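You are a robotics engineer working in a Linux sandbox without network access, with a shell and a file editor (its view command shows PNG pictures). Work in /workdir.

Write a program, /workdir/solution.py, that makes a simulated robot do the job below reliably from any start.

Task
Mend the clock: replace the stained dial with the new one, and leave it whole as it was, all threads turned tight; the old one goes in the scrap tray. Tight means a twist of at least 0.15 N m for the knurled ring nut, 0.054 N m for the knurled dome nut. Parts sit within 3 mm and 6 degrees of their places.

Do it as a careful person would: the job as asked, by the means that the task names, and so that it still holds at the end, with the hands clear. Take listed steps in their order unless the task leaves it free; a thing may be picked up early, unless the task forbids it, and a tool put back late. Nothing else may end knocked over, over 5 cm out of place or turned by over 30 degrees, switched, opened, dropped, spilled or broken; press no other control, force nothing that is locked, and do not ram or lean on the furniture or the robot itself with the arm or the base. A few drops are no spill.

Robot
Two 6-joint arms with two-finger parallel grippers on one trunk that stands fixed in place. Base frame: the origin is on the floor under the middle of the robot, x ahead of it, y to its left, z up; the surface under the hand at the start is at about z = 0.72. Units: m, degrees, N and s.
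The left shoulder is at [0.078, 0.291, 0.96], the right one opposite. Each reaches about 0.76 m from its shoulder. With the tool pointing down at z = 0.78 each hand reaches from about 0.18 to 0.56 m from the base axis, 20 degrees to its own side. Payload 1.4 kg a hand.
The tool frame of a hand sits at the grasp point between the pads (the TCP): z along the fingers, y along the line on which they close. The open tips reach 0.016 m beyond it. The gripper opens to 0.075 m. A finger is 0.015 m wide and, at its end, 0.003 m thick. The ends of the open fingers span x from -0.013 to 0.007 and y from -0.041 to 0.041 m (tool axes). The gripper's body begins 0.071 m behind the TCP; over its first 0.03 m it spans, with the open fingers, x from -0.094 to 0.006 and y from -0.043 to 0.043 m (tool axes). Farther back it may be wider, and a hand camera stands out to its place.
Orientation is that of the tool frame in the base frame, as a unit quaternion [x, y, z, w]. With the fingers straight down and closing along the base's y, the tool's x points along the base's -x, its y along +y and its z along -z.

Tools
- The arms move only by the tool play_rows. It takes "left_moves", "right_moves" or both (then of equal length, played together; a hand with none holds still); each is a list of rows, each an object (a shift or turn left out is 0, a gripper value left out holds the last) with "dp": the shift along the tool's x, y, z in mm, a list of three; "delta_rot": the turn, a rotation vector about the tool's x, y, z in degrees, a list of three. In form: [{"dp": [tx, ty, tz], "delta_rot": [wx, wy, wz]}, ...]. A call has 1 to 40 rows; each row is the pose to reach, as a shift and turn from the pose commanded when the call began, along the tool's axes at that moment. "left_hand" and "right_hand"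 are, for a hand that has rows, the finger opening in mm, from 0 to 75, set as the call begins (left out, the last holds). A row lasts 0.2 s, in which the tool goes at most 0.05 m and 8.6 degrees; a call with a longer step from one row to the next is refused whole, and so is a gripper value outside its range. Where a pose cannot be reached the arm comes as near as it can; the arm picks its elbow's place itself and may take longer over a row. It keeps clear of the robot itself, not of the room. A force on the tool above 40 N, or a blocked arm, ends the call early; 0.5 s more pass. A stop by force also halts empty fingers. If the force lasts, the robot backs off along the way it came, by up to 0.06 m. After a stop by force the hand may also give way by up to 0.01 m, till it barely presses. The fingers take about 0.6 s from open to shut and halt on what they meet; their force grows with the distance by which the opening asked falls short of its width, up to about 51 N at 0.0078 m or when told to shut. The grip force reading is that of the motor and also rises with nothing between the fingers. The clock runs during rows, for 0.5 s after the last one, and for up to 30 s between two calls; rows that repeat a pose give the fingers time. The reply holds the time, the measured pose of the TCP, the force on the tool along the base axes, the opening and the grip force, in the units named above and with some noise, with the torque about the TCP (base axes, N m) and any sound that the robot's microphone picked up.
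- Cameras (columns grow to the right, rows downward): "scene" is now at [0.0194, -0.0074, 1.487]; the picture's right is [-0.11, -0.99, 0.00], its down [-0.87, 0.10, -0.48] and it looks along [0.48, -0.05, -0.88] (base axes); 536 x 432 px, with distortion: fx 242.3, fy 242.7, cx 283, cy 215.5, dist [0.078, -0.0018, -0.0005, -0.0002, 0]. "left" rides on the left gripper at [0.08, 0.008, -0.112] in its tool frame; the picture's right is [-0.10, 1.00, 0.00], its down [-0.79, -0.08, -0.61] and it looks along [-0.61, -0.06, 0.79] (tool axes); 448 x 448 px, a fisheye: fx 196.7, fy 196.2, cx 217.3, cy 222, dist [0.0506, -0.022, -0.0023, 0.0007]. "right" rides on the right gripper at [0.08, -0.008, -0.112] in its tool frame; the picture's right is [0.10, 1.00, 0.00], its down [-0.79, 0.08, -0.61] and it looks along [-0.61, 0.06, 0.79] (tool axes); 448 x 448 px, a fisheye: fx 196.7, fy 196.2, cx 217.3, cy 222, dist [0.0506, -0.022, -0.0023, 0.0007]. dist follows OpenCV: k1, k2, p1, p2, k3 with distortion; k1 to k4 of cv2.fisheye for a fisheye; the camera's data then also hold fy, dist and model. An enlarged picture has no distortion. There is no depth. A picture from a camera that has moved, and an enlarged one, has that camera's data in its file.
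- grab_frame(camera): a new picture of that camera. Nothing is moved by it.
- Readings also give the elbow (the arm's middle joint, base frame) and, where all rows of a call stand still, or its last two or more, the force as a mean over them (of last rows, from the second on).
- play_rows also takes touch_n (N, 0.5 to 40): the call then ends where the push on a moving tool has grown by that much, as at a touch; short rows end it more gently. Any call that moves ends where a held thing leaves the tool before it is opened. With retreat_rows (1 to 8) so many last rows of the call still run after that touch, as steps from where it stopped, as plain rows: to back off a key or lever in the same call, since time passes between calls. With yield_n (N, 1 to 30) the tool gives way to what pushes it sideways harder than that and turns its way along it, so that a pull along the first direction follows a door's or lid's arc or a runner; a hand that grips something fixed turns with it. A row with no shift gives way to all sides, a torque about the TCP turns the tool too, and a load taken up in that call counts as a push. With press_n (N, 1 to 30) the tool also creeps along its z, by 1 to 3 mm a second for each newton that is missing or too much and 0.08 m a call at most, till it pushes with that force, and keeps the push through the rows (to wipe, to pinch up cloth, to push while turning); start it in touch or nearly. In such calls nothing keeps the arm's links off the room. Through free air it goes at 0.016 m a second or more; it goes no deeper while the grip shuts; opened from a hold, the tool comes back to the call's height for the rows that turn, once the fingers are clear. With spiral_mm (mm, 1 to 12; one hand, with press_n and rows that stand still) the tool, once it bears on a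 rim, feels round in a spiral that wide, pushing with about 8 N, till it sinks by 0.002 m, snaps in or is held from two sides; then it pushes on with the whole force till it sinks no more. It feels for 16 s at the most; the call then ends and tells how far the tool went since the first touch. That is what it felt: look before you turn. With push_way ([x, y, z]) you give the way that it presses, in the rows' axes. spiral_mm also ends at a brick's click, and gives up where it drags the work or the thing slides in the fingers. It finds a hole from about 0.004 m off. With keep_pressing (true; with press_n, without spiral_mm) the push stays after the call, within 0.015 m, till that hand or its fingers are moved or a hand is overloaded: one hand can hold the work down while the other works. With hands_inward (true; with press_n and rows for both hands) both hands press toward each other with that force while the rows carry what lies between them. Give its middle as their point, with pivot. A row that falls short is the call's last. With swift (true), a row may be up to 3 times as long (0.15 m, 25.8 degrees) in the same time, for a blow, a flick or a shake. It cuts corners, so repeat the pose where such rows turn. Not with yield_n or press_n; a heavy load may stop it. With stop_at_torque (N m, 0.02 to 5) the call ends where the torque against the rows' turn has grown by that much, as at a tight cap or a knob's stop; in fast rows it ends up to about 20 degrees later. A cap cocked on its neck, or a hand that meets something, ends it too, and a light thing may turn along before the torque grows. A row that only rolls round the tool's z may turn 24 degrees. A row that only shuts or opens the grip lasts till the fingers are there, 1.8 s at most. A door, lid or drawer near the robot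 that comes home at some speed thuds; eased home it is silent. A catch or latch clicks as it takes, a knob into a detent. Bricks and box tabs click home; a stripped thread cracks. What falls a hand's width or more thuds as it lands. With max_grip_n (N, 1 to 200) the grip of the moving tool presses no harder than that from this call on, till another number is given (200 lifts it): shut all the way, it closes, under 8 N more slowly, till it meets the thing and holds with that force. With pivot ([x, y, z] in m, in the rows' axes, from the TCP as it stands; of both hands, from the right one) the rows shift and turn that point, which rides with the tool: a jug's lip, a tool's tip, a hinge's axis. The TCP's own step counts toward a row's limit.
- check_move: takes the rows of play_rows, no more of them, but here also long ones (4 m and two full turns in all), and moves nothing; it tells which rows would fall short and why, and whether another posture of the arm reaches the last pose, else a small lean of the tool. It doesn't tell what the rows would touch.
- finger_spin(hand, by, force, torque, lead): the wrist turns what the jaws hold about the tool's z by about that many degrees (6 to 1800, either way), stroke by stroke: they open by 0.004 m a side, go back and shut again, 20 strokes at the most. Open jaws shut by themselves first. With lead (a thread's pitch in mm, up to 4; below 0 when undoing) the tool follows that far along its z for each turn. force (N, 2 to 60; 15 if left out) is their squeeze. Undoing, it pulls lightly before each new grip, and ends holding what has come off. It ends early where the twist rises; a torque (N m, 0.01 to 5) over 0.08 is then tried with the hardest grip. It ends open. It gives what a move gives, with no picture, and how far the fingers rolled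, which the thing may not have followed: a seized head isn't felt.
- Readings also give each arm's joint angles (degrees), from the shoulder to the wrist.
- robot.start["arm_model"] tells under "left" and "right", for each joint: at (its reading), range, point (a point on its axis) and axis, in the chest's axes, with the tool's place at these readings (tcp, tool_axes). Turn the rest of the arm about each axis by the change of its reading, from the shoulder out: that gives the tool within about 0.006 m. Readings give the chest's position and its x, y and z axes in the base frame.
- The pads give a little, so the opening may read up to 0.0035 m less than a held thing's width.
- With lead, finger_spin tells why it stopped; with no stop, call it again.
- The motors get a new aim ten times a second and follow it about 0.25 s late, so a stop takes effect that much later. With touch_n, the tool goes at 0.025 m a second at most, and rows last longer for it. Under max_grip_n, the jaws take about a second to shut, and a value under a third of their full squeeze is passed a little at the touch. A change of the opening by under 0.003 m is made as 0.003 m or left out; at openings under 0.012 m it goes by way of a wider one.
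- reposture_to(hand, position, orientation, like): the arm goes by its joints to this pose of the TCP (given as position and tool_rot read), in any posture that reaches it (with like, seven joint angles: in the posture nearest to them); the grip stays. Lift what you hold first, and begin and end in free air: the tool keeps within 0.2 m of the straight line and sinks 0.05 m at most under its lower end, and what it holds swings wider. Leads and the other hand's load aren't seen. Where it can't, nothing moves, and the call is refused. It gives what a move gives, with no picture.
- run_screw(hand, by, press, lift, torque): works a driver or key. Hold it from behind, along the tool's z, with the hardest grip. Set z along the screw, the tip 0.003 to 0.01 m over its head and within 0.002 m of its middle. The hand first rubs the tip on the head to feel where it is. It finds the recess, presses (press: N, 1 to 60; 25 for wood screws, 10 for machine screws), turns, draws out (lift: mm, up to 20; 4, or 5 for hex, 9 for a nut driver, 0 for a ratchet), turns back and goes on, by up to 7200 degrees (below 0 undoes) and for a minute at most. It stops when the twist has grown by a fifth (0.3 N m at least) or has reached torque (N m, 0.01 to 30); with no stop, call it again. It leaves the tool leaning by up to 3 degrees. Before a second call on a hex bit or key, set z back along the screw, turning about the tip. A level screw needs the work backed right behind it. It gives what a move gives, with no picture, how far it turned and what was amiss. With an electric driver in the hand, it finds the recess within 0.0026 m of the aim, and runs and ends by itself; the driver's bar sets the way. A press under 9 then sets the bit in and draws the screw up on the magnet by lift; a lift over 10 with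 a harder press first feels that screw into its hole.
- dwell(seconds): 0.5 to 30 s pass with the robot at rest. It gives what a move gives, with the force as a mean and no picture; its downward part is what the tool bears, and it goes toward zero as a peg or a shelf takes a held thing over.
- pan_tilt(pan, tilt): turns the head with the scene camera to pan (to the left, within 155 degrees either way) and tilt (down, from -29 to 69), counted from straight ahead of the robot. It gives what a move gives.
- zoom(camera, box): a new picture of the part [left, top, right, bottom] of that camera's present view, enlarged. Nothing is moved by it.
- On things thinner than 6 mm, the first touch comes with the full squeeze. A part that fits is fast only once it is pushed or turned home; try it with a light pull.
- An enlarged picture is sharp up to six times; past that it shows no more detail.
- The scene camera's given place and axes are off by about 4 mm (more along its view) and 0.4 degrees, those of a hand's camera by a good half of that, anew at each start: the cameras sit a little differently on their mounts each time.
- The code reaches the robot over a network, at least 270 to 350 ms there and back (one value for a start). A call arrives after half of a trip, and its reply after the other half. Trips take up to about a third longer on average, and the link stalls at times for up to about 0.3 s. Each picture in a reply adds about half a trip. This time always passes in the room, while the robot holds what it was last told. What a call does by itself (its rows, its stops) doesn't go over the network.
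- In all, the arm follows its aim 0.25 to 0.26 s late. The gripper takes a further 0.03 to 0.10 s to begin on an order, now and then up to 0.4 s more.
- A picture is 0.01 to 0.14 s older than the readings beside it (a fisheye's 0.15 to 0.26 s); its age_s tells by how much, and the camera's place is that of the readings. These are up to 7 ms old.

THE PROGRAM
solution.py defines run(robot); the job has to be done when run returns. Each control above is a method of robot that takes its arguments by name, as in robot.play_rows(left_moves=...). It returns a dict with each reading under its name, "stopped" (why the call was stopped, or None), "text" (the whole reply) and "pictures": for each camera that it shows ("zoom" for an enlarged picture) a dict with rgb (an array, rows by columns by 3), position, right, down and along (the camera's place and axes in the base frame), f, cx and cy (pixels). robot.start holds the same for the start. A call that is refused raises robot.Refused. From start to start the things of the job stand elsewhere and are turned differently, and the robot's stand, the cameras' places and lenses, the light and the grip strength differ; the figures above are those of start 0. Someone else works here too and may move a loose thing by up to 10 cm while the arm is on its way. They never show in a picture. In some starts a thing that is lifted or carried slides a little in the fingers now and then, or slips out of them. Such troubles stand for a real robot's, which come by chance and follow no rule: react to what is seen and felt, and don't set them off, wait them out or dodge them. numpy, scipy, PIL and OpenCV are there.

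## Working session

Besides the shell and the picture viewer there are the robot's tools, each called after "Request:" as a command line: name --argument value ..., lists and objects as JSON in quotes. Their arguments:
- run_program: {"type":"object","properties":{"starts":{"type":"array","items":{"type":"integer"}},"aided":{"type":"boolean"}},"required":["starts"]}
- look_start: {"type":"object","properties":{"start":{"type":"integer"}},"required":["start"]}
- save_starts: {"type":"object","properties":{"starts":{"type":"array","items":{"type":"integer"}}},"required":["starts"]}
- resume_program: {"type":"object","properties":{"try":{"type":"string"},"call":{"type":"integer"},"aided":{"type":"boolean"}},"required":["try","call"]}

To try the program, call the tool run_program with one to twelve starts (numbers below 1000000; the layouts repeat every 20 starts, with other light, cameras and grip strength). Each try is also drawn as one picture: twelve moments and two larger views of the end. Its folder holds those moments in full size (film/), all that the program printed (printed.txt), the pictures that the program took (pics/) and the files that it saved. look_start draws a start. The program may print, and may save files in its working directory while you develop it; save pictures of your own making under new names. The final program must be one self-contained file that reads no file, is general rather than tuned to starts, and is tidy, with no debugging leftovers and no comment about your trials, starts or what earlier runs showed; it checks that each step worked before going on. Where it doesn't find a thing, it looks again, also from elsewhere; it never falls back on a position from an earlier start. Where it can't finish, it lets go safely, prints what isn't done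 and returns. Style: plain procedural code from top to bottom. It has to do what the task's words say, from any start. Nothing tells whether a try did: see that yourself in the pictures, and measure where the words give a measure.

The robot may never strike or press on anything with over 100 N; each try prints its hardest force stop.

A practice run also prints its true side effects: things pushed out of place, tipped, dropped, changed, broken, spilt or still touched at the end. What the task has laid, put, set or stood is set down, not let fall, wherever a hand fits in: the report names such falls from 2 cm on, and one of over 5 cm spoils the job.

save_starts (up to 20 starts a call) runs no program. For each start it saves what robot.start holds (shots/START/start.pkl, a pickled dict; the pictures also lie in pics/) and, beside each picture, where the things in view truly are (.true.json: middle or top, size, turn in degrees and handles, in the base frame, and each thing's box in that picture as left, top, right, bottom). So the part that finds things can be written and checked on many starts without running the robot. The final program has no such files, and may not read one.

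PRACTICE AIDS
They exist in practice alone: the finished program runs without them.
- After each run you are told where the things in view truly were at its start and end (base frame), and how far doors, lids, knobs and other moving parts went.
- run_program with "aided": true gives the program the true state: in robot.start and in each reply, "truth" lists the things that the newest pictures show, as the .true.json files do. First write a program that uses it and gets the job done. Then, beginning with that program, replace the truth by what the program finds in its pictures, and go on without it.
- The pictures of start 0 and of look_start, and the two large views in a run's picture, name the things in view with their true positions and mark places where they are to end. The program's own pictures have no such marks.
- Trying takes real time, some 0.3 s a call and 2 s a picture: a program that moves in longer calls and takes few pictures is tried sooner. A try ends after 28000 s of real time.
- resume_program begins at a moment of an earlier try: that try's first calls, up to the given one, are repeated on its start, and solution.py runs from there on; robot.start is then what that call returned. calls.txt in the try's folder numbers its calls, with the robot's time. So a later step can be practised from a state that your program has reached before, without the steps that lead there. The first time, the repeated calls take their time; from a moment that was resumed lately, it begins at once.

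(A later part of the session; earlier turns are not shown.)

Request:
run_program --starts '[630,631,632,633,634,636,637,639,641,642,644,646]'

```text
start 630: the program ran to its end; ended at 1926 s after 855 calls; force stops 0; side effects: none; picture: runs/063_start630/film.png
truly, at the start (base frame, m): new dial middle [0.602, 0.169, 0.727], turned 18.0 degrees; stained dial middle [0.481, 0.028, 0.757], turned -135.0 degrees; scrap tray top [0.346, -0.205, 0.724], turned -135.0 degrees; scrap tray middle [0.346, -0.205, 0.734], turned -135.0 degrees; onyx clock case middle [0.477, 0.032, 0.752], turned -135.0 degrees; round gem middle [0.148, -0.304, 0.726], turned -135.0 degrees; square gem middle [0.148, -0.403, 0.726], turned -155.0 degrees
truly, at the end (base frame, m): new dial middle [0.474, 0.034, 0.757], turned -133.0 degrees; knurled ring nut middle [0.474, 0.034, 0.757], turned -74.0 degrees; hour hand middle [0.482, 0.026, 0.765], turned -134.0 degrees; minute hand middle [0.488, 0.02, 0.774], turned -135.0 degrees; knurled dome nut middle [0.474, 0.034, 0.784], turned 54.0 degrees; stained dial middle [0.352, -0.209, 0.731], turned 135.0 degrees; scrap tray top [0.346, -0.205, 0.724], turned -135.0 degrees; square gem middle [0.148, -0.403, 0.726], turned -155.0 degrees; round gem middle [0.148, -0.304, 0.726], turned -135.0 degrees; scrap tray middle [0.346, -0.205, 0.734], turned -135.0 degrees; necklace setting block middle [-0.043, -0.495, 0.736], turned -135.0 degrees; leaflet middle [0.204, -0.742, 0.853], turned -135.0 degrees
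Done: find the things.
Done: take the dome nut off.
Done: take the minute hand off.
Done: take the hour hand off.
Done: take the ring nut off.
Done: scrap the stained dial.
Mishap: the dial is out of sight.
Done: fit the new dial.
Done: look it over.
The ring nut took 0.29 N m beyond the wrist's friction; 0.15 are asked.
Done: put the ring nut back.
Done: put the hour hand back.
Mishap: the hole does not find the shaft.
Mishap: the minute hand does not sit right.
Done: put the minute hand back.
The dome nut took 0.15 N m beyond the wrist's friction; 0.054 are asked.
Done: put the dome nut back.
Done: clear the hands.

start 631: the program ran to its end; ended at 1569 s after 724 calls; force stops 0; side effects: none; picture: runs/063_start631/film.png
truly, at the start (base frame, m): new dial middle [0.441, 0.205, 0.727], turned 166.0 degrees; knurled ring nut middle [0.42, -0.04, 0.757], turned -90.0 degrees; hour hand middle [0.432, -0.04, 0.765], turned -90.0 degrees; minute hand middle [0.439, -0.04, 0.774], turned -90.0 degrees; knurled dome nut middle [0.42, -0.04, 0.784], turned -90.0 degrees; stained dial middle [0.42, -0.04, 0.757], turned -90.0 degrees; scrap tray top [0.49, -0.3, 0.724], turned -90.0 degrees; scrap tray middle [0.49, -0.3, 0.734], turned -90.0 degrees; onyx clock case middle [0.414, -0.04, 0.752], turned -90.0 degrees; round gem middle [0.42, -0.51, 0.726], turned -90.0 degrees; leaflet middle [0.643, 0.046, 0.853], turned -96.0 degrees; drop gem middle [0.348, -0.579, 0.726], turned 60.0 degrees; small round gem middle [0.42, -0.58, 0.726], turned -90.0 degrees
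truly, at the end (base frame, m): new dial middle [0.419, -0.04, 0.757], turned -90.0 degrees; knurled ring nut middle [0.419, -0.04, 0.757], turned -47.0 degrees; hour hand middle [0.43, -0.04, 0.765], turned -90.0 degrees; minute hand middle [0.438, -0.04, 0.774], turned -90.0 degrees; knurled dome nut middle [0.419, -0.04, 0.784], turned -51.0 degrees; stained dial middle [0.498, -0.296, 0.731], turned -180.0 degrees; scrap tray top [0.49, -0.3, 0.724], turned -90.0 degrees; khus attar vial middle [0.36, 0.525, 0.75], turned -55.0 degrees; rose attar vial middle [0.41, 0.445, 0.75], turned -78.0 degrees; drop gem middle [0.348, -0.579, 0.726], turned 60.0 degrees; round gem middle [0.42, -0.51, 0.726], turned -90.0 degrees; small round gem middle [0.42, -0.58, 0.726], turned -90.0 degrees; jasmine attar vial middle [0.49, 0.525, 0.75], turned -110.0 degrees; scrap tray middle [0.49, -0.3, 0.734], turned -90.0 degrees; square gem middle [0.49, -0.58, 0.726], turned -110.0 degrees; attar gift stand middle [0.44, 0.705, 0.732], turned -90.0 degrees
Done: find the things.
Done: take the dome nut off.
Done: take the minute hand off.
Done: take the hour hand off.
Done: take the ring nut off.
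Done: scrap the stained dial.
Done: fit the new dial.
Done: look it over.
The ring nut took 0.26 N m beyond the wrist's friction; 0.15 are asked.
Done: put the ring nut back.
Mishap: the hole does not find the shaft.
Done: put the hour hand back.
Done: put the minute hand back.
The dome nut took 0.19 N m beyond the wrist's friction; 0.054 are asked.
Done: put the dome nut back.
Done: clear the hands.

start 632: the program ran to its end; ended at 1505 s after 665 calls; force stops 0; side effects: none; picture: runs/063_start632/film.png
truly, at the start (base frame, m): new dial middle [0.578, 0.222, 0.727], turned 133.0 degrees; knurled ring nut middle [0.42, -0.04, 0.757], turned -90.0 degrees; hour hand middle [0.432, -0.04, 0.765], turned -90.0 degrees; minute hand middle [0.439, -0.04, 0.774], turned -90.0 degrees; knurled dome nut middle [0.42, -0.04, 0.784], turned -90.0 degrees; stained dial middle [0.42, -0.04, 0.757], turned -90.0 degrees; scrap tray top [0.49, -0.3, 0.724], turned -90.0 degrees; onyx clock case middle [0.414, -0.04, 0.752], turned -90.0 degrees; scrap tray middle [0.49, -0.3, 0.734], turned -90.0 degrees; rose attar vial middle [0.41, 0.445, 0.75], turned -78.0 degrees; round gem middle [0.42, -0.51, 0.726], turned -90.0 degrees; leaflet middle [0.779, -0.099, 0.853], turned -87.0 degrees
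truly, at the end (base frame, m): new dial middle [0.421, -0.039, 0.757], turned -90.0 degrees; knurled ring nut middle [0.42, -0.039, 0.757], turned -50.0 degrees; hour hand middle [0.432, -0.039, 0.765], turned -89.0 degrees; minute hand middle [0.439, -0.039, 0.774], turned -89.0 degrees; knurled dome nut middle [0.42, -0.039, 0.784], turned 9.0 degrees; stained dial middle [0.504, -0.297, 0.731], turned -180.0 degrees; scrap tray top [0.49, -0.3, 0.724], turned -90.0 degrees; khus attar vial middle [0.36, 0.525, 0.75], turned -55.0 degrees; rose attar vial middle [0.41, 0.445, 0.75], turned -78.0 degrees; drop gem middle [0.348, -0.579, 0.726], turned 60.0 degrees; round gem middle [0.42, -0.51, 0.726], turned -90.0 degrees; small round gem middle [0.42, -0.58, 0.726], turned -90.0 degrees; jasmine attar vial middle [0.49, 0.525, 0.75], turned -110.0 degrees; scrap tray middle [0.49, -0.3, 0.734], turned -90.0 degrees; square gem middle [0.49, -0.58, 0.726], turned -110.0 degrees; attar gift stand middle [0.44, 0.705, 0.732], turned -90.0 degrees
Done: find the things.
Done: take the dome nut off.
Done: take the minute hand off.
Done: take the hour hand off.
Done: take the ring nut off.
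Done: scrap the stained dial.
Mishap: the dial is out of sight.
Done: fit the new dial.
Done: look it over.
The ring nut took 0.29 N m beyond the wrist's friction; 0.15 are asked.
Done: put the ring nut back.
Done: put the hour hand back.
Done: put the minute hand back.
The dome nut took 0.12 N m beyond the wrist's friction; 0.054 are asked.
Done: put the dome nut back.
Done: clear the hands.

start 633: the program ran to its end; ended at 1450 s after 647 calls; force stops 0; side effects: none; picture: runs/063_start633/film.png
truly, at the start (base frame, m): new dial middle [0.459, 0.29, 0.727], turned 125.0 degrees; knurled ring nut middle [0.42, -0.04, 0.757], turned -90.0 degrees; hour hand middle [0.432, -0.04, 0.765], turned -90.0 degrees; minute hand middle [0.439, -0.04, 0.774], turned -90.0 degrees; knurled dome nut middle [0.42, -0.04, 0.784], turned -90.0 degrees; stained dial middle [0.42, -0.04, 0.757], turned -90.0 degrees; scrap tray top [0.49, -0.3, 0.724], turned -90.0 degrees; onyx clock case middle [0.414, -0.04, 0.752], turned -90.0 degrees; scrap tray middle [0.49, -0.3, 0.734], turned -90.0 degrees; rose attar vial middle [0.41, 0.445, 0.75], turned -78.0 degrees; khus attar vial middle [0.36, 0.525, 0.75], turned -55.0 degrees; jasmine attar vial middle [0.49, 0.525, 0.75], turned -110.0 degrees
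truly, at the end (base frame, m): new dial middle [0.42, -0.04, 0.757], turned -89.0 degrees; knurled ring nut middle [0.42, -0.04, 0.757], turned 10.0 degrees; hour hand middle [0.431, -0.039, 0.765], turned -88.0 degrees; minute hand middle [0.439, -0.039, 0.774], turned -88.0 degrees; knurled dome nut middle [0.42, -0.04, 0.784], turned 9.0 degrees; stained dial middle [0.507, -0.296, 0.731], turned -90.0 degrees; scrap tray top [0.49, -0.3, 0.724], turned -90.0 degrees; khus attar vial middle [0.36, 0.525, 0.75], turned -55.0 degrees; rose attar vial middle [0.41, 0.445, 0.75], turned -78.0 degrees; drop gem middle [0.348, -0.579, 0.726], turned 60.0 degrees; round gem middle [0.42, -0.51, 0.726], turned -90.0 degrees; small round gem middle [0.42, -0.58, 0.726], turned -90.0 degrees; jasmine attar vial middle [0.49, 0.525, 0.75], turned -110.0 degrees; scrap tray middle [0.49, -0.3, 0.734], turned -90.0 degrees; square gem middle [0.49, -0.58, 0.726], turned -110.0 degrees; attar gift stand middle [0.44, 0.705, 0.732], turned -90.0 degrees
Done: find the things.
Done: take the dome nut off.
Done: take the minute hand off.
Done: take the hour hand off.
Done: take the ring nut off.
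Done: scrap the stained dial.
Done: fit the new dial.
Done: look it over.
The ring nut took 0.30 N m beyond the wrist's friction; 0.15 are asked.
Done: put the ring nut back.
Mishap: the hour hand is not where it was.
Done: put the hour hand back.
Done: put the minute hand back.
The dome nut took 0.14 N m beyond the wrist's friction; 0.054 are asked.
Done: put the dome nut back.
Done: clear the hands.

start 634: the program ran to its end; ended at 1419 s after 615 calls; force stops 0; side effects: none; picture: runs/063_start634/film.png
truly, at the start (base frame, m): new dial middle [0.615, 0.016, 0.727], turned -5.0 degrees; knurled ring nut middle [0.47, -0.14, 0.757], turned -90.0 degrees; minute hand middle [0.489, -0.14, 0.774], turned -90.0 degrees; knurled dome nut middle [0.47, -0.14, 0.784], turned -90.0 degrees; stained dial middle [0.47, -0.14, 0.757], turned -90.0 degrees; scrap tray top [0.54, -0.4, 0.724], turned -90.0 degrees; onyx clock case middle [0.464, -0.14, 0.752], turned -90.0 degrees; scrap tray middle [0.54, -0.4, 0.734], turned -90.0 degrees; rose attar vial middle [0.46, 0.345, 0.75], turned -78.0 degrees
truly, at the end (base frame, m): new dial middle [0.47, -0.139, 0.757], turned -89.0 degrees; knurled ring nut middle [0.47, -0.14, 0.757], turned -59.0 degrees; hour hand middle [0.481, -0.139, 0.765], turned -87.0 degrees; minute hand middle [0.489, -0.139, 0.774], turned -88.0 degrees; knurled dome nut middle [0.47, -0.14, 0.784], turned -59.0 degrees; stained dial middle [0.551, -0.395, 0.731], turned -179.0 degrees; scrap tray top [0.54, -0.4, 0.724], turned -90.0 degrees; khus attar vial middle [0.41, 0.425, 0.75], turned -55.0 degrees; rose attar vial middle [0.46, 0.345, 0.75], turned -78.0 degrees; jasmine attar vial middle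 [0.54, 0.425, 0.75], turned -110.0 degrees; round gem middle [0.47, -0.61, 0.726], turned -90.0 degrees; drop gem middle [0.398, -0.679, 0.726], turned 60.0 degrees; attar gift stand middle [0.49, 0.605, 0.732], turned -90.0 degrees; scrap tray middle [0.54, -0.4, 0.734], turned -90.0 degrees; small round gem middle [0.47, -0.68, 0.726], turned -90.0 degrees; onyx clock case middle [0.464, -0.14, 0.752], turned -90.0 degrees
Done: find the things.
Done: take the dome nut off.
Done: take the minute hand off.
Done: take the hour hand off.
Done: take the ring nut off.
Done: scrap the stained dial.
Done: fit the new dial.
Done: look it over.
The ring nut took 0.27 N m beyond the wrist's friction; 0.15 are asked.
Done: put the ring nut back.
Done: put the hour hand back.
Done: put the minute hand back.
The dome nut took 0.13 N m beyond the wrist's friction; 0.054 are asked.
Done: put the dome nut back.
Done: clear the hands.

start 636: the program ran to its end; ended at 1512 s after 653 calls; force stops 0; side effects: none; picture: runs/063_start636/film.png
truly, at the start (base frame, m): new dial middle [0.425, 0.152, 0.727], turned 112.0 degrees; knurled ring nut middle [0.37, -0.09, 0.757], turned -90.0 degrees; hour hand middle [0.382, -0.09, 0.765], turned -90.0 degrees; minute hand middle [0.389, -0.09, 0.774], turned -90.0 degrees; knurled dome nut middle [0.37, -0.09, 0.784], turned -90.0 degrees; stained dial middle [0.37, -0.09, 0.757], turned -90.0 degrees; scrap tray top [0.44, -0.35, 0.724], turned -90.0 degrees; onyx clock case middle [0.364, -0.09, 0.752], turned -90.0 degrees; scrap tray middle [0.44, -0.35, 0.734], turned -90.0 degrees; leaflet middle [0.65, 0.008, 0.853], turned -98.0 degrees; round gem middle [0.37, -0.56, 0.726], turned -90.0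 degrees
truly, at the end (base frame, m): new dial middle [0.369, -0.091, 0.757], turned -89.0 degrees; knurled ring nut middle [0.369, -0.091, 0.757], turned -63.0 degrees; hour hand middle [0.38, -0.09, 0.765], turned -88.0 degrees; minute hand middle [0.388, -0.09, 0.774], turned -89.0 degrees; knurled dome nut middle [0.369, -0.091, 0.784], turned -59.0 degrees; stained dial middle [0.446, -0.346, 0.731], turned 90.0 degrees; scrap tray top [0.44, -0.35, 0.724], turned -90.0 degrees; khus attar vial middle [0.31, 0.475, 0.75], turned -55.0 degrees; rose attar vial middle [0.36, 0.395, 0.75], turned -78.0 degrees; round gem middle [0.37, -0.56, 0.726], turned -90.0 degrees; jasmine attar vial middle [0.44, 0.475, 0.75], turned -110.0 degrees; drop gem middle [0.298, -0.629, 0.726], turned 60.0 degrees; scrap tray middle [0.44, -0.35, 0.734], turned -90.0 degrees; small round gem middle [0.37, -0.63, 0.726], turned -90.0 degrees; attar gift stand middle [0.39, 0.655, 0.732], turned -90.0 degrees; square gem middle [0.44, -0.63, 0.726], turned -110.0 degrees
Done: find the things.
Done: take the dome nut off.
Done: take the minute hand off.
Done: take the hour hand off.
Done: take the ring nut off.
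Done: scrap the stained dial.
Done: fit the new dial.
Done: look it over.
The ring nut took 0.34 N m beyond the wrist's friction; 0.15 are asked.
Done: put the ring nut back.
Done: put the hour hand back.
Done: put the minute hand back.
The dome nut took 0.16 N m beyond the wrist's friction; 0.054 are asked.
Done: put the dome nut back.
Done: clear the hands.

start 637: the program ran to its end; ended at 1444 s after 591 calls; force stops 0; side effects: none; picture: runs/063_start637/film.png
truly, at the start (base frame, m): new dial middle [0.553, 0.216, 0.727], turned 87.0 degrees; stained dial middle [0.47, 0.06, 0.757], turned -90.0 degrees; scrap tray top [0.54, -0.2, 0.724], turned -90.0 degrees; onyx clock case middle [0.464, 0.06, 0.752], turned -90.0 degrees; scrap tray middle [0.54, -0.2, 0.734], turned -90.0 degrees; round gem middle [0.47, -0.41, 0.726], turned -90.0 degrees; drop gem middle [0.398, -0.479, 0.726], turned 60.0 degrees
truly, at the end (base frame, m): new dial middle [0.467, 0.062, 0.757], turned -90.0 degrees; knurled ring nut middle [0.467, 0.062, 0.757], turned -55.0 degrees; hour hand middle [0.478, 0.062, 0.765], turned -91.0 degrees; minute hand middle [0.486, 0.062, 0.774], turned -90.0 degrees; knurled dome nut middle [0.467, 0.062, 0.784], turned -54.0 degrees; stained dial middle [0.549, -0.193, 0.731], turned -89.0 degrees; scrap tray top [0.54, -0.2, 0.724], turned -90.0 degrees; drop gem middle [0.398, -0.479, 0.726], turned 60.0 degrees; round gem middle [0.47, -0.41, 0.726], turned -90.0 degrees; small round gem middle [0.47, -0.48, 0.726], turned -90.0 degrees; rose attar vial middle [0.46, 0.545, 0.75], turned -78.0 degrees; khus attar vial middle [0.41, 0.625, 0.75], turned -55.0 degrees; square gem middle [0.54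, -0.48, 0.726], turned -110.0 degrees; necklace setting block middle [0.47, -0.68, 0.736], turned -90.0 degrees; jasmine attar vial middle [0.54, 0.625, 0.75], turned -110.0 degrees; scrap tray middle [0.54, -0.2, 0.734], turned -90.0 degrees
Done: find the things.
Done: take the dome nut off.
Done: take the minute hand off.
Done: take the hour hand off.
Done: take the ring nut off.
Done: scrap the stained dial.
Done: fit the new dial.
Done: look it over.
The ring nut took 0.32 N m beyond the wrist's friction; 0.15 are asked.
Done: put the ring nut back.
Done: put the hour hand back.
Done: put the minute hand back.
The dome nut took 0.12 N m beyond the wrist's friction; 0.054 are asked.
Done: put the dome nut back.
Done: clear the hands.

start 639: the program ran to its end; ended at 1356 s after 578 calls; force stops 0; side effects: none; picture: runs/063_start639/film.png
truly, at the start (base frame, m): new dial middle [0.38, 0.078, 0.727], turned -151.0 degrees; knurled ring nut middle [0.32, -0.14, 0.757], turned -90.0 degrees; hour hand middle [0.332, -0.14, 0.765], turned -90.0 degrees; minute hand middle [0.339, -0.14, 0.774], turned -90.0 degrees; knurled dome nut middle [0.32, -0.14, 0.784], turned -90.0 degrees; stained dial middle [0.32, -0.14, 0.757], turned -90.0 degrees; scrap tray top [0.39, -0.4, 0.724], turned -90.0 degrees; scrap tray middle [0.39, -0.4, 0.734], turned -90.0 degrees; onyx clock case middle [0.314, -0.14, 0.752], turned -90.0 degrees; round gem middle [0.32, -0.61, 0.726], turned -90.0 degrees; small round gem middle [0.32, -0.68, 0.726], turned -90.0 degrees; rose attar vial middle [0.31, 0.345, 0.75], turned -78.0 degrees; drop gem middle [0.248, -0.679, 0.726], turned 60.0 degrees; square gem middle [0.39, -0.68, 0.726], turned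 -110.0 degrees; leaflet middle [0.661, -0.154, 0.853], turned -96.0 degrees
truly, at the end (base frame, m): new dial middle [0.32, -0.14, 0.757], turned -89.0 degrees; knurled ring nut middle [0.319, -0.14, 0.757], turned -34.0 degrees; hour hand middle [0.331, -0.14, 0.765], turned -89.0 degrees; minute hand middle [0.339, -0.14, 0.774], turned -89.0 degrees; knurled dome nut middle [0.319, -0.14, 0.784], turned 5.0 degrees; stained dial middle [0.398, -0.395, 0.731], turned 0.0 degrees; scrap tray top [0.39, -0.4, 0.724], turned -90.0 degrees; khus attar vial middle [0.26, 0.425, 0.75], turned -55.0 degrees; rose attar vial middle [0.31, 0.345, 0.75], turned -78.0 degrees; jasmine attar vial middle [0.39, 0.425, 0.75], turned -110.0 degrees; scrap tray middle [0.39, -0.4, 0.734], turned -90.0 degrees; round gem middle [0.32, -0.61, 0.726], turned -90.0 degrees; attar gift stand middle [0.34, 0.605, 0.732], turned -90.0 degrees; drop gem middle [0.248, -0.679, 0.726], turned 60.0 degrees; small round gem middle [0.32, -0.68, 0.726], turned -90.0 degrees; onyx clock case middle [0.313, -0.14, 0.752], turned -90.0 degrees
Done: find the things.
Done: take the dome nut off.
Done: take the minute hand off.
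Done: take the hour hand off.
Done: take the ring nut off.
Done: scrap the stained dial.
Done: fit the new dial.
Done: look it over.
The ring nut took 0.29 N m beyond the wrist's friction; 0.15 are asked.
Done: put the ring nut back.
Done: put the hour hand back.
Done: put the minute hand back.
The dome nut took 0.18 N m beyond the wrist's friction; 0.054 are asked.
Done: put the dome nut back.
Done: clear the hands.

start 641: the program ran to its end; ended at 1457 s after 663 calls; force stops 0; side effects: none; picture: runs/063_start641/film.png
truly, at the start (base frame, m): new dial middle [0.557, 0.153, 0.727], turned 165.0 degrees; knurled ring nut middle [0.42, -0.04, 0.757], turned -90.0 degrees; hour hand middle [0.432, -0.04, 0.765], turned -90.0 degrees; minute hand middle [0.439, -0.04, 0.774], turned -90.0 degrees; knurled dome nut middle [0.42, -0.04, 0.784], turned -90.0 degrees; stained dial middle [0.42, -0.04, 0.757], turned -90.0 degrees; scrap tray top [0.49, -0.3, 0.724], turned -90.0 degrees; onyx clock case middle [0.414, -0.04, 0.752], turned -90.0 degrees; scrap tray middle [0.49, -0.3, 0.734], turned -90.0 degrees; rose attar vial middle [0.41, 0.445, 0.75], turned -78.0 degrees; round gem middle [0.42, -0.51, 0.726], turned -90.0 degrees
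truly, at the end (base frame, m): new dial middle [0.419, -0.04, 0.757], turned -90.0 degrees; knurled ring nut middle [0.42, -0.04, 0.757], turned -46.0 degrees; hour hand middle [0.431, -0.04, 0.765], turned -89.0 degrees; minute hand middle [0.439, -0.04, 0.774], turned -89.0 degrees; knurled dome nut middle [0.42, -0.04, 0.784], turned -47.0 degrees; stained dial middle [0.501, -0.297, 0.731], turned -180.0 degrees; scrap tray top [0.49, -0.3, 0.724], turned -90.0 degrees; khus attar vial middle [0.36, 0.525, 0.75], turned -55.0 degrees; rose attar vial middle [0.41, 0.445, 0.75], turned -78.0 degrees; drop gem middle [0.348, -0.579, 0.726], turned 60.0 degrees; round gem middle [0.42, -0.51, 0.726], turned -90.0 degrees; small round gem middle [0.42, -0.58, 0.726], turned -90.0 degrees; jasmine attar vial middle [0.49, 0.525, 0.75], turned -110.0 degrees; scrap tray middle [0.49, -0.3, 0.734], turned -90.0 degrees; square gem middle [0.49, -0.58, 0.726], turned -110.0 degrees; attar gift stand middle [0.44, 0.705, 0.732], turned -90.0 degrees
Done: find the things.
Done: take the dome nut off.
Done: take the minute hand off.
Done: take the hour hand off.
Done: take the ring nut off.
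Done: scrap the stained dial.
Done: fit the new dial.
Done: look it over.
The ring nut took 0.25 N m beyond the wrist's friction; 0.15 are asked.
Done: put the ring nut back.
Mishap: the hour hand is not where it was.
Done: put the hour hand back.
Done: put the minute hand back.
The dome nut took 0.19 N m beyond the wrist's friction; 0.054 are asked.
Done: put the dome nut back.
Done: clear the hands.

start 642: the program ran to its end; ended at 1504 s after 645 calls; force stops 0; side effects: none; picture: runs/063_start642/film.png
truly, at the start (base frame, m): new dial middle [0.442, 0.132, 0.727], turned 98.0 degrees; knurled ring nut middle [0.42, -0.09, 0.757], turned -90.0 degrees; hour hand middle [0.432, -0.09, 0.765], turned -90.0 degrees; minute hand middle [0.439, -0.09, 0.774], turned -90.0 degrees; knurled dome nut middle [0.42, -0.09, 0.784], turned -90.0 degrees; stained dial middle [0.42, -0.09, 0.757], turned -90.0 degrees; scrap tray top [0.49, -0.35, 0.724], turned -90.0 degrees; onyx clock case middle [0.414, -0.09, 0.752], turned -90.0 degrees; scrap tray middle [0.49, -0.35, 0.734], turned -90.0 degrees; round gem middle [0.42, -0.56, 0.726], turned -90.0 degrees; leaflet middle [0.691, 0.013, 0.853], turned -85.0 degrees
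truly, at the end (base frame, m): new dial middle [0.42, -0.091, 0.757], turned -90.0 degrees; knurled ring nut middle [0.419, -0.09, 0.757], turned -52.0 degrees; hour hand middle [0.431, -0.09, 0.765], turned -90.0 degrees; minute hand middle [0.439, -0.09, 0.774], turned -89.0 degrees; knurled dome nut middle [0.419, -0.09, 0.784], turned -57.0 degrees; stained dial middle [0.502, -0.346, 0.731], turned -179.0 degrees; scrap tray top [0.49, -0.35, 0.724], turned -90.0 degrees; khus attar vial middle [0.36, 0.475, 0.75], turned -55.0 degrees; rose attar vial middle [0.41, 0.395, 0.75], turned -78.0 degrees; round gem middle [0.42, -0.56, 0.726], turned -90.0 degrees; drop gem middle [0.348, -0.629, 0.726], turned 60.0 degrees; jasmine attar vial middle [0.49, 0.475, 0.75], turned -110.0 degrees; small round gem middle [0.42, -0.63, 0.726], turned -90.0 degrees; scrap tray middle [0.49, -0.35, 0.734], turned -90.0 degrees; attar gift stand middle [0.44, 0.655, 0.732], turned -90.0 degrees; square gem middle [0.49, -0.63, 0.726], turned -110.0 degrees
Done: find the things.
Done: take the dome nut off.
Done: take the minute hand off.
Done: take the hour hand off.
Done: take the ring nut off.
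Done: scrap the stained dial.
Done: fit the new dial.
Done: look it over.
The ring nut took 0.28 N m beyond the wrist's friction; 0.15 are asked.
Done: put the ring nut back.
Done: put the hour hand back.
Done: put the minute hand back.
The dome nut took 0.12 N m beyond the wrist's friction; 0.054 are asked.
Done: put the dome nut back.
Done: clear the hands.

start 644: the program ran to its end; ended at 1316 s after 535 calls; force stops 0; side effects: none; picture: runs/063_start644/film.png
truly, at the start (base frame, m): new dial middle [0.275, 0.202, 0.727], turned 134.0 degrees; knurled ring nut middle [0.32, -0.09, 0.757], turned -90.0 degrees; hour hand middle [0.332, -0.09, 0.765], turned -90.0 degrees; minute hand middle [0.339, -0.09, 0.774], turned -90.0 degrees; knurled dome nut middle [0.32, -0.09, 0.784], turned -90.0 degrees; stained dial middle [0.32, -0.09, 0.757], turned -90.0 degrees; scrap tray top [0.39, -0.35, 0.724], turned -90.0 degrees; scrap tray middle [0.39, -0.35, 0.734], turned -90.0 degrees; onyx clock case middle [0.314, -0.09, 0.752], turned -90.0 degrees; leaflet middle [0.667, -0.14, 0.853], turned -80.0 degrees; round gem middle [0.32, -0.56, 0.726], turned -90.0 degrees; square gem middle [0.39, -0.63, 0.726], turned -110.0 degrees; small round gem middle [0.32, -0.63, 0.726], turned -90.0 degrees; rose attar vial middle [0.31, 0.395, 0.75], turned -78.0 degrees; drop gem middle [0.248, -0.629, 0.726], turned 60.0 degrees
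truly, at the end (base frame, m): new dial middle [0.321, -0.091, 0.757], turned -91.0 degrees; knurled ring nut middle [0.32, -0.091, 0.757], turned 29.0 degrees; hour hand middle [0.332, -0.091, 0.765], turned -91.0 degrees; minute hand middle [0.339, -0.091, 0.774], turned -90.0 degrees; knurled dome nut middle [0.32, -0.091, 0.784], turned 8.0 degrees; stained dial middle [0.398, -0.349, 0.731], turned 90.0 degrees; scrap tray top [0.39, -0.35, 0.724], turned -90.0 degrees; khus attar vial middle [0.26, 0.475, 0.75], turned -55.0 degrees; rose attar vial middle [0.31, 0.395, 0.75], turned -78.0 degrees; jasmine attar vial middle [0.39, 0.475, 0.75], turned -110.0 degrees; round gem middle [0.32, -0.56, 0.726], turned -90.0 degrees; scrap tray middle [0.39, -0.35, 0.734], turned -90.0 degrees; drop gem middle [0.248, -0.629, 0.726], turned 60.0 degrees; small round gem middle [0.32, -0.63, 0.726], turned -90.0 degrees; attar gift stand middle [0.34, 0.655, 0.732], turned -90.0 degrees; square gem middle [0.39, -0.63, 0.726], turned -110.0 degrees
Done: find the things.
Done: take the dome nut off.
Done: take the minute hand off.
Done: take the hour hand off.
Done: take the ring nut off.
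Done: scrap the stained dial.
Mishap: the dial is out of sight.
Done: fit the new dial.
Done: look it over.
The ring nut took 0.25 N m beyond the wrist's friction; 0.15 are asked.
Done: put the ring nut back.
Done: put the hour hand back.
Done: put the minute hand back.
The dome nut took 0.12 N m beyond the wrist's friction; 0.054 are asked.
Done: put the dome nut back.
Done: clear the hands.

start 646: the program ran to its end; ended at 1314 s after 553 calls; force stops 0; side effects: none; picture: runs/063_start646/film.png
truly, at the start (base frame, m): new dial middle [0.351, 0.104, 0.727], turned -52.0 degrees; knurled ring nut middle [0.37, -0.14, 0.757], turned -90.0 degrees; hour hand middle [0.382, -0.14, 0.765], turned -90.0 degrees; minute hand middle [0.389, -0.14, 0.774], turned -90.0 degrees; knurled dome nut middle [0.37, -0.14, 0.784], turned -90.0 degrees; stained dial middle [0.37, -0.14, 0.757], turned -90.0 degrees; scrap tray top [0.44, -0.4, 0.724], turned -90.0 degrees; onyx clock case middle [0.364, -0.14, 0.752], turned -90.0 degrees; scrap tray middle [0.44, -0.4, 0.734], turned -90.0 degrees; rose attar vial middle [0.36, 0.345, 0.75], turned -78.0 degrees; round gem middle [0.37, -0.61, 0.726], turned -90.0 degrees; leaflet middle [0.699, -0.038, 0.853], turned -79.0 degrees
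truly, at the end (base frame, m): new dial middle [0.369, -0.141, 0.757], turned -91.0 degrees; knurled ring nut middle [0.369, -0.14, 0.757], turned 2.0 degrees; hour hand middle [0.38, -0.14, 0.765], turned -89.0 degrees; minute hand middle [0.388, -0.14, 0.774], turned -90.0 degrees; knurled dome nut middle [0.369, -0.14, 0.784], turned 9.0 degrees; stained dial middle [0.448, -0.396, 0.731], turned 1.0 degrees; scrap tray top [0.44, -0.4, 0.724], turned -90.0 degrees; khus attar vial middle [0.31, 0.425, 0.75], turned -55.0 degrees; rose attar vial middle [0.36, 0.345, 0.75], turned -78.0 degrees; jasmine attar vial middle [0.44, 0.425, 0.75], turned -110.0 degrees; scrap tray middle [0.44, -0.4, 0.734], turned -90.0 degrees; round gem middle [0.37, -0.61, 0.726], turned -90.0 degrees; attar gift stand middle [0.39, 0.605, 0.732], turned -90.0 degrees; drop gem middle [0.298, -0.679, 0.726], turned 60.0 degrees; small round gem middle [0.37, -0.68, 0.726], turned -90.0 degrees; onyx clock case middle [0.363, -0.14, 0.752], turned -90.0 degrees
Done: find the things.
Done: take the dome nut off.
Done: take the minute hand off.
Done: take the hour hand off.
Done: take the ring nut off.
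Done: scrap the stained dial.
Done: fit the new dial.
Done: look it over.
The ring nut took 0.26 N m beyond the wrist's friction; 0.15 are asked.
Done: put the ring nut back.
Done: put the hour hand back.
Done: put the minute hand back.
The dome nut took 0.12 N m beyond the wrist's friction; 0.054 are asked.
Done: put the dome nut back.
Done: clear the hands.
```

```bash
cd /workdir && cmp solution.py dev/old/v062/solution.py && echo same && wc -l solution.py && python3 -m py_compile solution.py && ls runs | grep '^063' && grep -nE "open\(|pickle|imwrite|\.save\(|truth|np\.load" solution.py | head; ls runs/063_start630
```

```text
same
1823 solution.py
063_start630
063_start631
063_start632
063_start633
063_start634
063_start636
063_start637
063_start639
063_start641
063_start642
063_start644
063_start646
calls.txt
film
film.png
pics
printed.txt
solution.py
```

View /workdir/runs/063_start630/film.png

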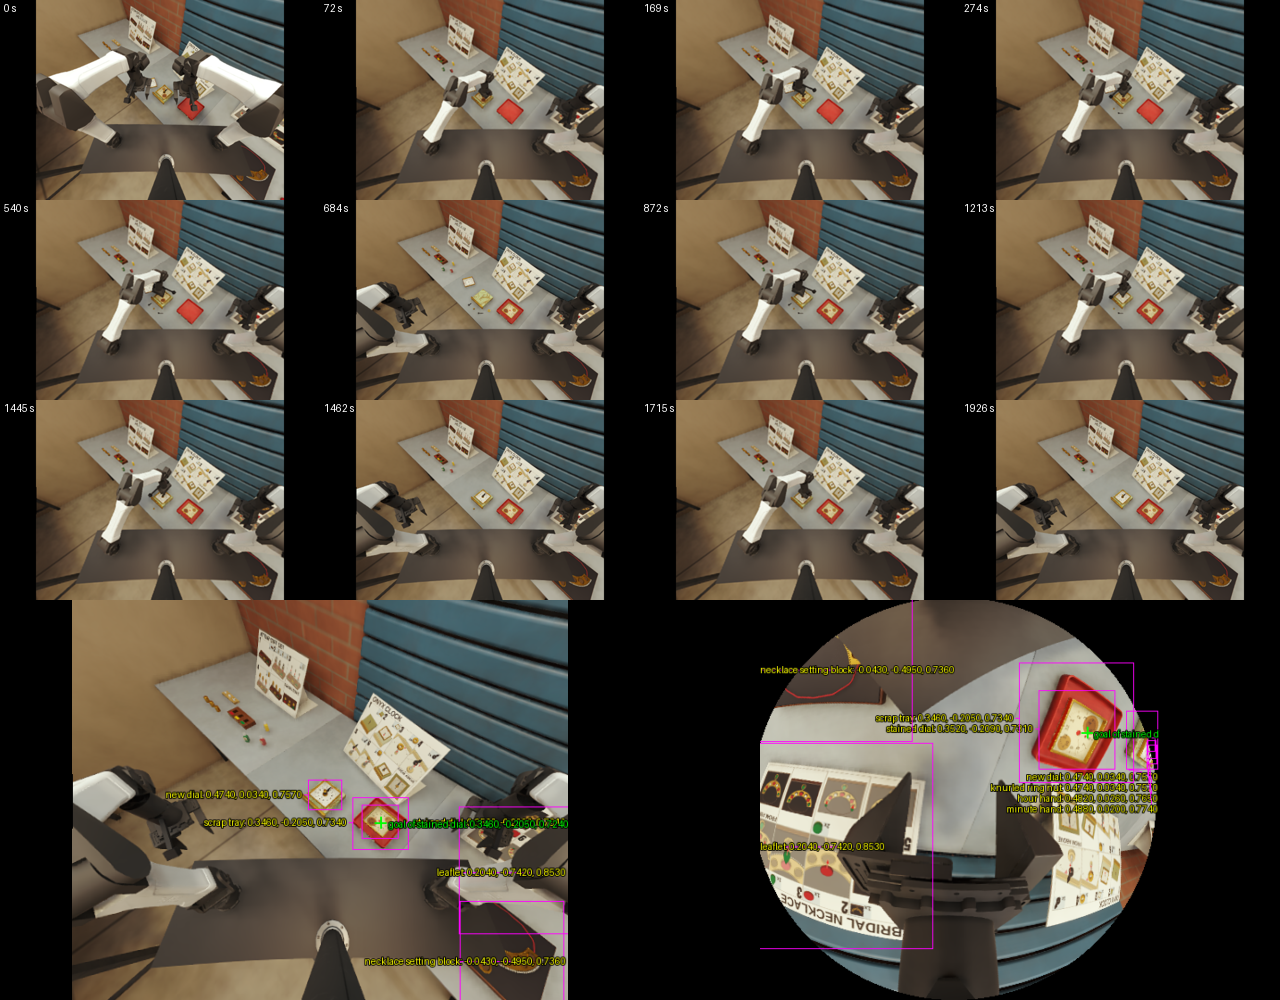

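```bash
cd /workdir && for d in runs/063_*; do echo "== $d  $(cmp -s $d/solution.py solution.py && echo same-file)"; head -c 1200 $d/printed.txt; done
```

```text
== runs/063_start630  same-file
Done: find the things.
Done: take the dome nut off.
Done: take the minute hand off.
Done: take the hour hand off.
Done: take the ring nut off.
Done: scrap the stained dial.
Mishap: the dial is out of sight.
Done: fit the new dial.
Done: look it over.
The ring nut took 0.29 N m beyond the wrist's friction; 0.15 are asked.
Done: put the ring nut back.
Done: put the hour hand back.
Mishap: the hole does not find the shaft.
Mishap: the minute hand does not sit right.
Done: put the minute hand back.
The dome nut took 0.15 N m beyond the wrist's friction; 0.054 are asked.
Done: put the dome nut back.
Done: clear the hands.
== runs/063_start631  same-file
Done: find the things.
Done: take the dome nut off.
Done: take the minute hand off.
Done: take the hour hand off.
Done: take the ring nut off.
Done: scrap the stained dial.
Done: fit the new dial.
Done: look it over.
The ring nut took 0.26 N m beyond the wrist's friction; 0.15 are asked.
Done: put the ring nut back.
Mishap: the hole does not find the shaft.
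Done: put the hour hand back.
Done: put the minute hand back.
The dome nut took 0.19 N m beyond the wrist's friction; 0.054 are asked.
Done: put the dome nut back.
Done: clear the hands.
== runs/063_start632  same-file
Done: find the things.
Done: take the dome nut off.
Done: take the minute hand off.
Done: take the hour hand off.
Done: take the ring nut off.
Done: scrap the stained dial.
Mishap: the dial is out of sight.
Done: fit the new dial.
Done: look it over.
The ring nut took 0.29 N m beyond the wrist's friction; 0.15 are asked.
Done: put the ring nut back.
Done: put the hour hand back.
Done: put the minute hand back.
The dome nut took 0.12 N m beyond the wrist's friction; 0.054 are asked.
Done: put the dome nut back.
Done: clear the hands.
== runs/063_start633  same-file
Done: find the things.
Done: take the dome nut off.
Done: take the minute hand off.
Done: take the hour hand off.
Done: take the ring nut off.
Done: scrap the stained dial.
Done: fit the new dial.
Done: look it over.
The ring nut took 0.30 N m beyond the wrist's friction; 0.15 are asked.
Done: put the ring nut back.
Mishap: the hour hand is not where it was.
Done: put the hour hand back.
Done: put the minute hand back.
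The dome nut took 0.14 N m beyond the wrist's friction; 0.054 are asked.
Done: put the dome nut back.
Done: clear the hands.
== runs/063_start634  same-file
Done: find the things.
Done: take the dome nut off.
Done: take the minute hand off.
Done: take the hour hand off.
Done: take the ring nut off.
Done: scrap the stained dial.
Done: fit the new dial.
Done: look it over.
The ring nut took 0.27 N m beyond the wrist's friction; 0.15 are asked.
Done: put the ring nut back.
Done: put the hour hand back.
Done: put the minute hand back.
The dome nut took 0.13 N m beyond the wrist's friction; 0.054 are asked.
Done: put the dome nut back.
Done: clear the hands.
== runs/063_start636  same-file
Done: find the things.
Done: take the dome nut off.
Done: take the minute hand off.
Done: take the hour hand off.
Done: take the ring nut off.
Done: scrap the stained dial.
Done: fit the new dial.
Done: look it over.
The ring nut took 0.34 N m beyond the wrist's friction; 0.15 are asked.
Done: put the ring nut back.
Done: put the hour hand back.
Done: put the minute hand back.
The dome nut took 0.16 N m beyond the wrist's friction; 0.054 are asked.
Done: put the dome nut back.
Done: clear the hands.
== runs/063_start637  same-file
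Done: find the things.
Done: take the dome nut off.
Done: take the minute hand off.
Done: take the hour hand off.
Done: take the ring nut off.
Done: scrap the stained dial.
Done: fit the new dial.
Done: look it over.
The ring nut took 0.32 N m beyond the wrist's friction; 0.15 are asked.
Done: put the ring nut back.
Done: put the hour hand back.
Done: put the minute hand back.
The dome nut took 0.12 N m beyond the wrist's friction; 0.054 are asked.
Done: put the dome nut back.
Done: clear the hands.
== runs/063_start639  same-file
Done: find the things.
Done: take the dome nut off.
Done: take the minute hand off.
Done: take the hour hand off.
Done: take the ring nut off.
Done: scrap the stained dial.
Done: fit the new dial.
Done: look it over.
The ring nut took 0.29 N m beyond the wrist's friction; 0.15 are asked.
Done: put the ring nut back.
Done: put the hour hand back.
Done: put the minute hand back.
The dome nut took 0.18 N m beyond the wrist's friction; 0.054 are asked.
Done: put the dome nut back.
Done: clear the hands.
== runs/063_start641  same-file
Done: find the things.
Done: take the dome nut off.
Done: take the minute hand off.
Done: take the hour hand off.
Done: take the ring nut off.
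Done: scrap the stained dial.
Done: fit the new dial.
Done: look it over.
The ring nut took 0.25 N m beyond the wrist's friction; 0.15 are asked.
Done: put the ring nut back.
Mishap: the hour hand is not where it was.
Done: put the hour hand back.
Done: put the minute hand back.
The dome nut took 0.19 N m beyond the wrist's friction; 0.054 are asked.
Done: put the dome nut back.
Done: clear the hands.
== runs/063_start642  same-file
Done: find the things.
Done: take the dome nut off.
Done: take the minute hand off.
Done: take the hour hand off.
Done: take the ring nut off.
Done: scrap the stained dial.
Done: fit the new dial.
Done: look it over.
The ring nut took 0.28 N m beyond the wrist's friction; 0.15 are asked.
Done: put the ring nut back.
Done: put the hour hand back.
Done: put the minute hand back.
The dome nut took 0.12 N m beyond the wrist's friction; 0.054 are asked.
Done: put the dome nut back.
Done: clear the hands.
== runs/063_start644  same-file
Done: find the things.
Done: take the dome nut off.
Done: take the minute hand off.
Done: take the hour hand off.
Done: take the ring nut off.
Done: scrap the stained dial.
Mishap: the dial is out of sight.
Done: fit the new dial.
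Done: look it over.
The ring nut took 0.25 N m beyond the wrist's friction; 0.15 are asked.
Done: put the ring nut back.
Done: put the hour hand back.
Done: put the minute hand back.
The dome nut took 0.12 N m beyond the wrist's friction; 0.054 are asked.
Done: put the dome nut back.
Done: clear the hands.
== runs/063_start646  same-file
Done: find the things.
Done: take the dome nut off.
Done: take the minute hand off.
Done: take the hour hand off.
Done: take the ring nut off.
Done: scrap the stained dial.
Done: fit the new dial.
Done: look it over.
The ring nut took 0.26 N m beyond the wrist's friction; 0.15 are asked.
Done: put the ring nut back.
Done: put the hour hand back.
Done: put the minute hand back.
The dome nut took 0.12 N m beyond the wrist's friction; 0.054 are asked.
Done: put the dome nut back.
Done: clear the hands.
```

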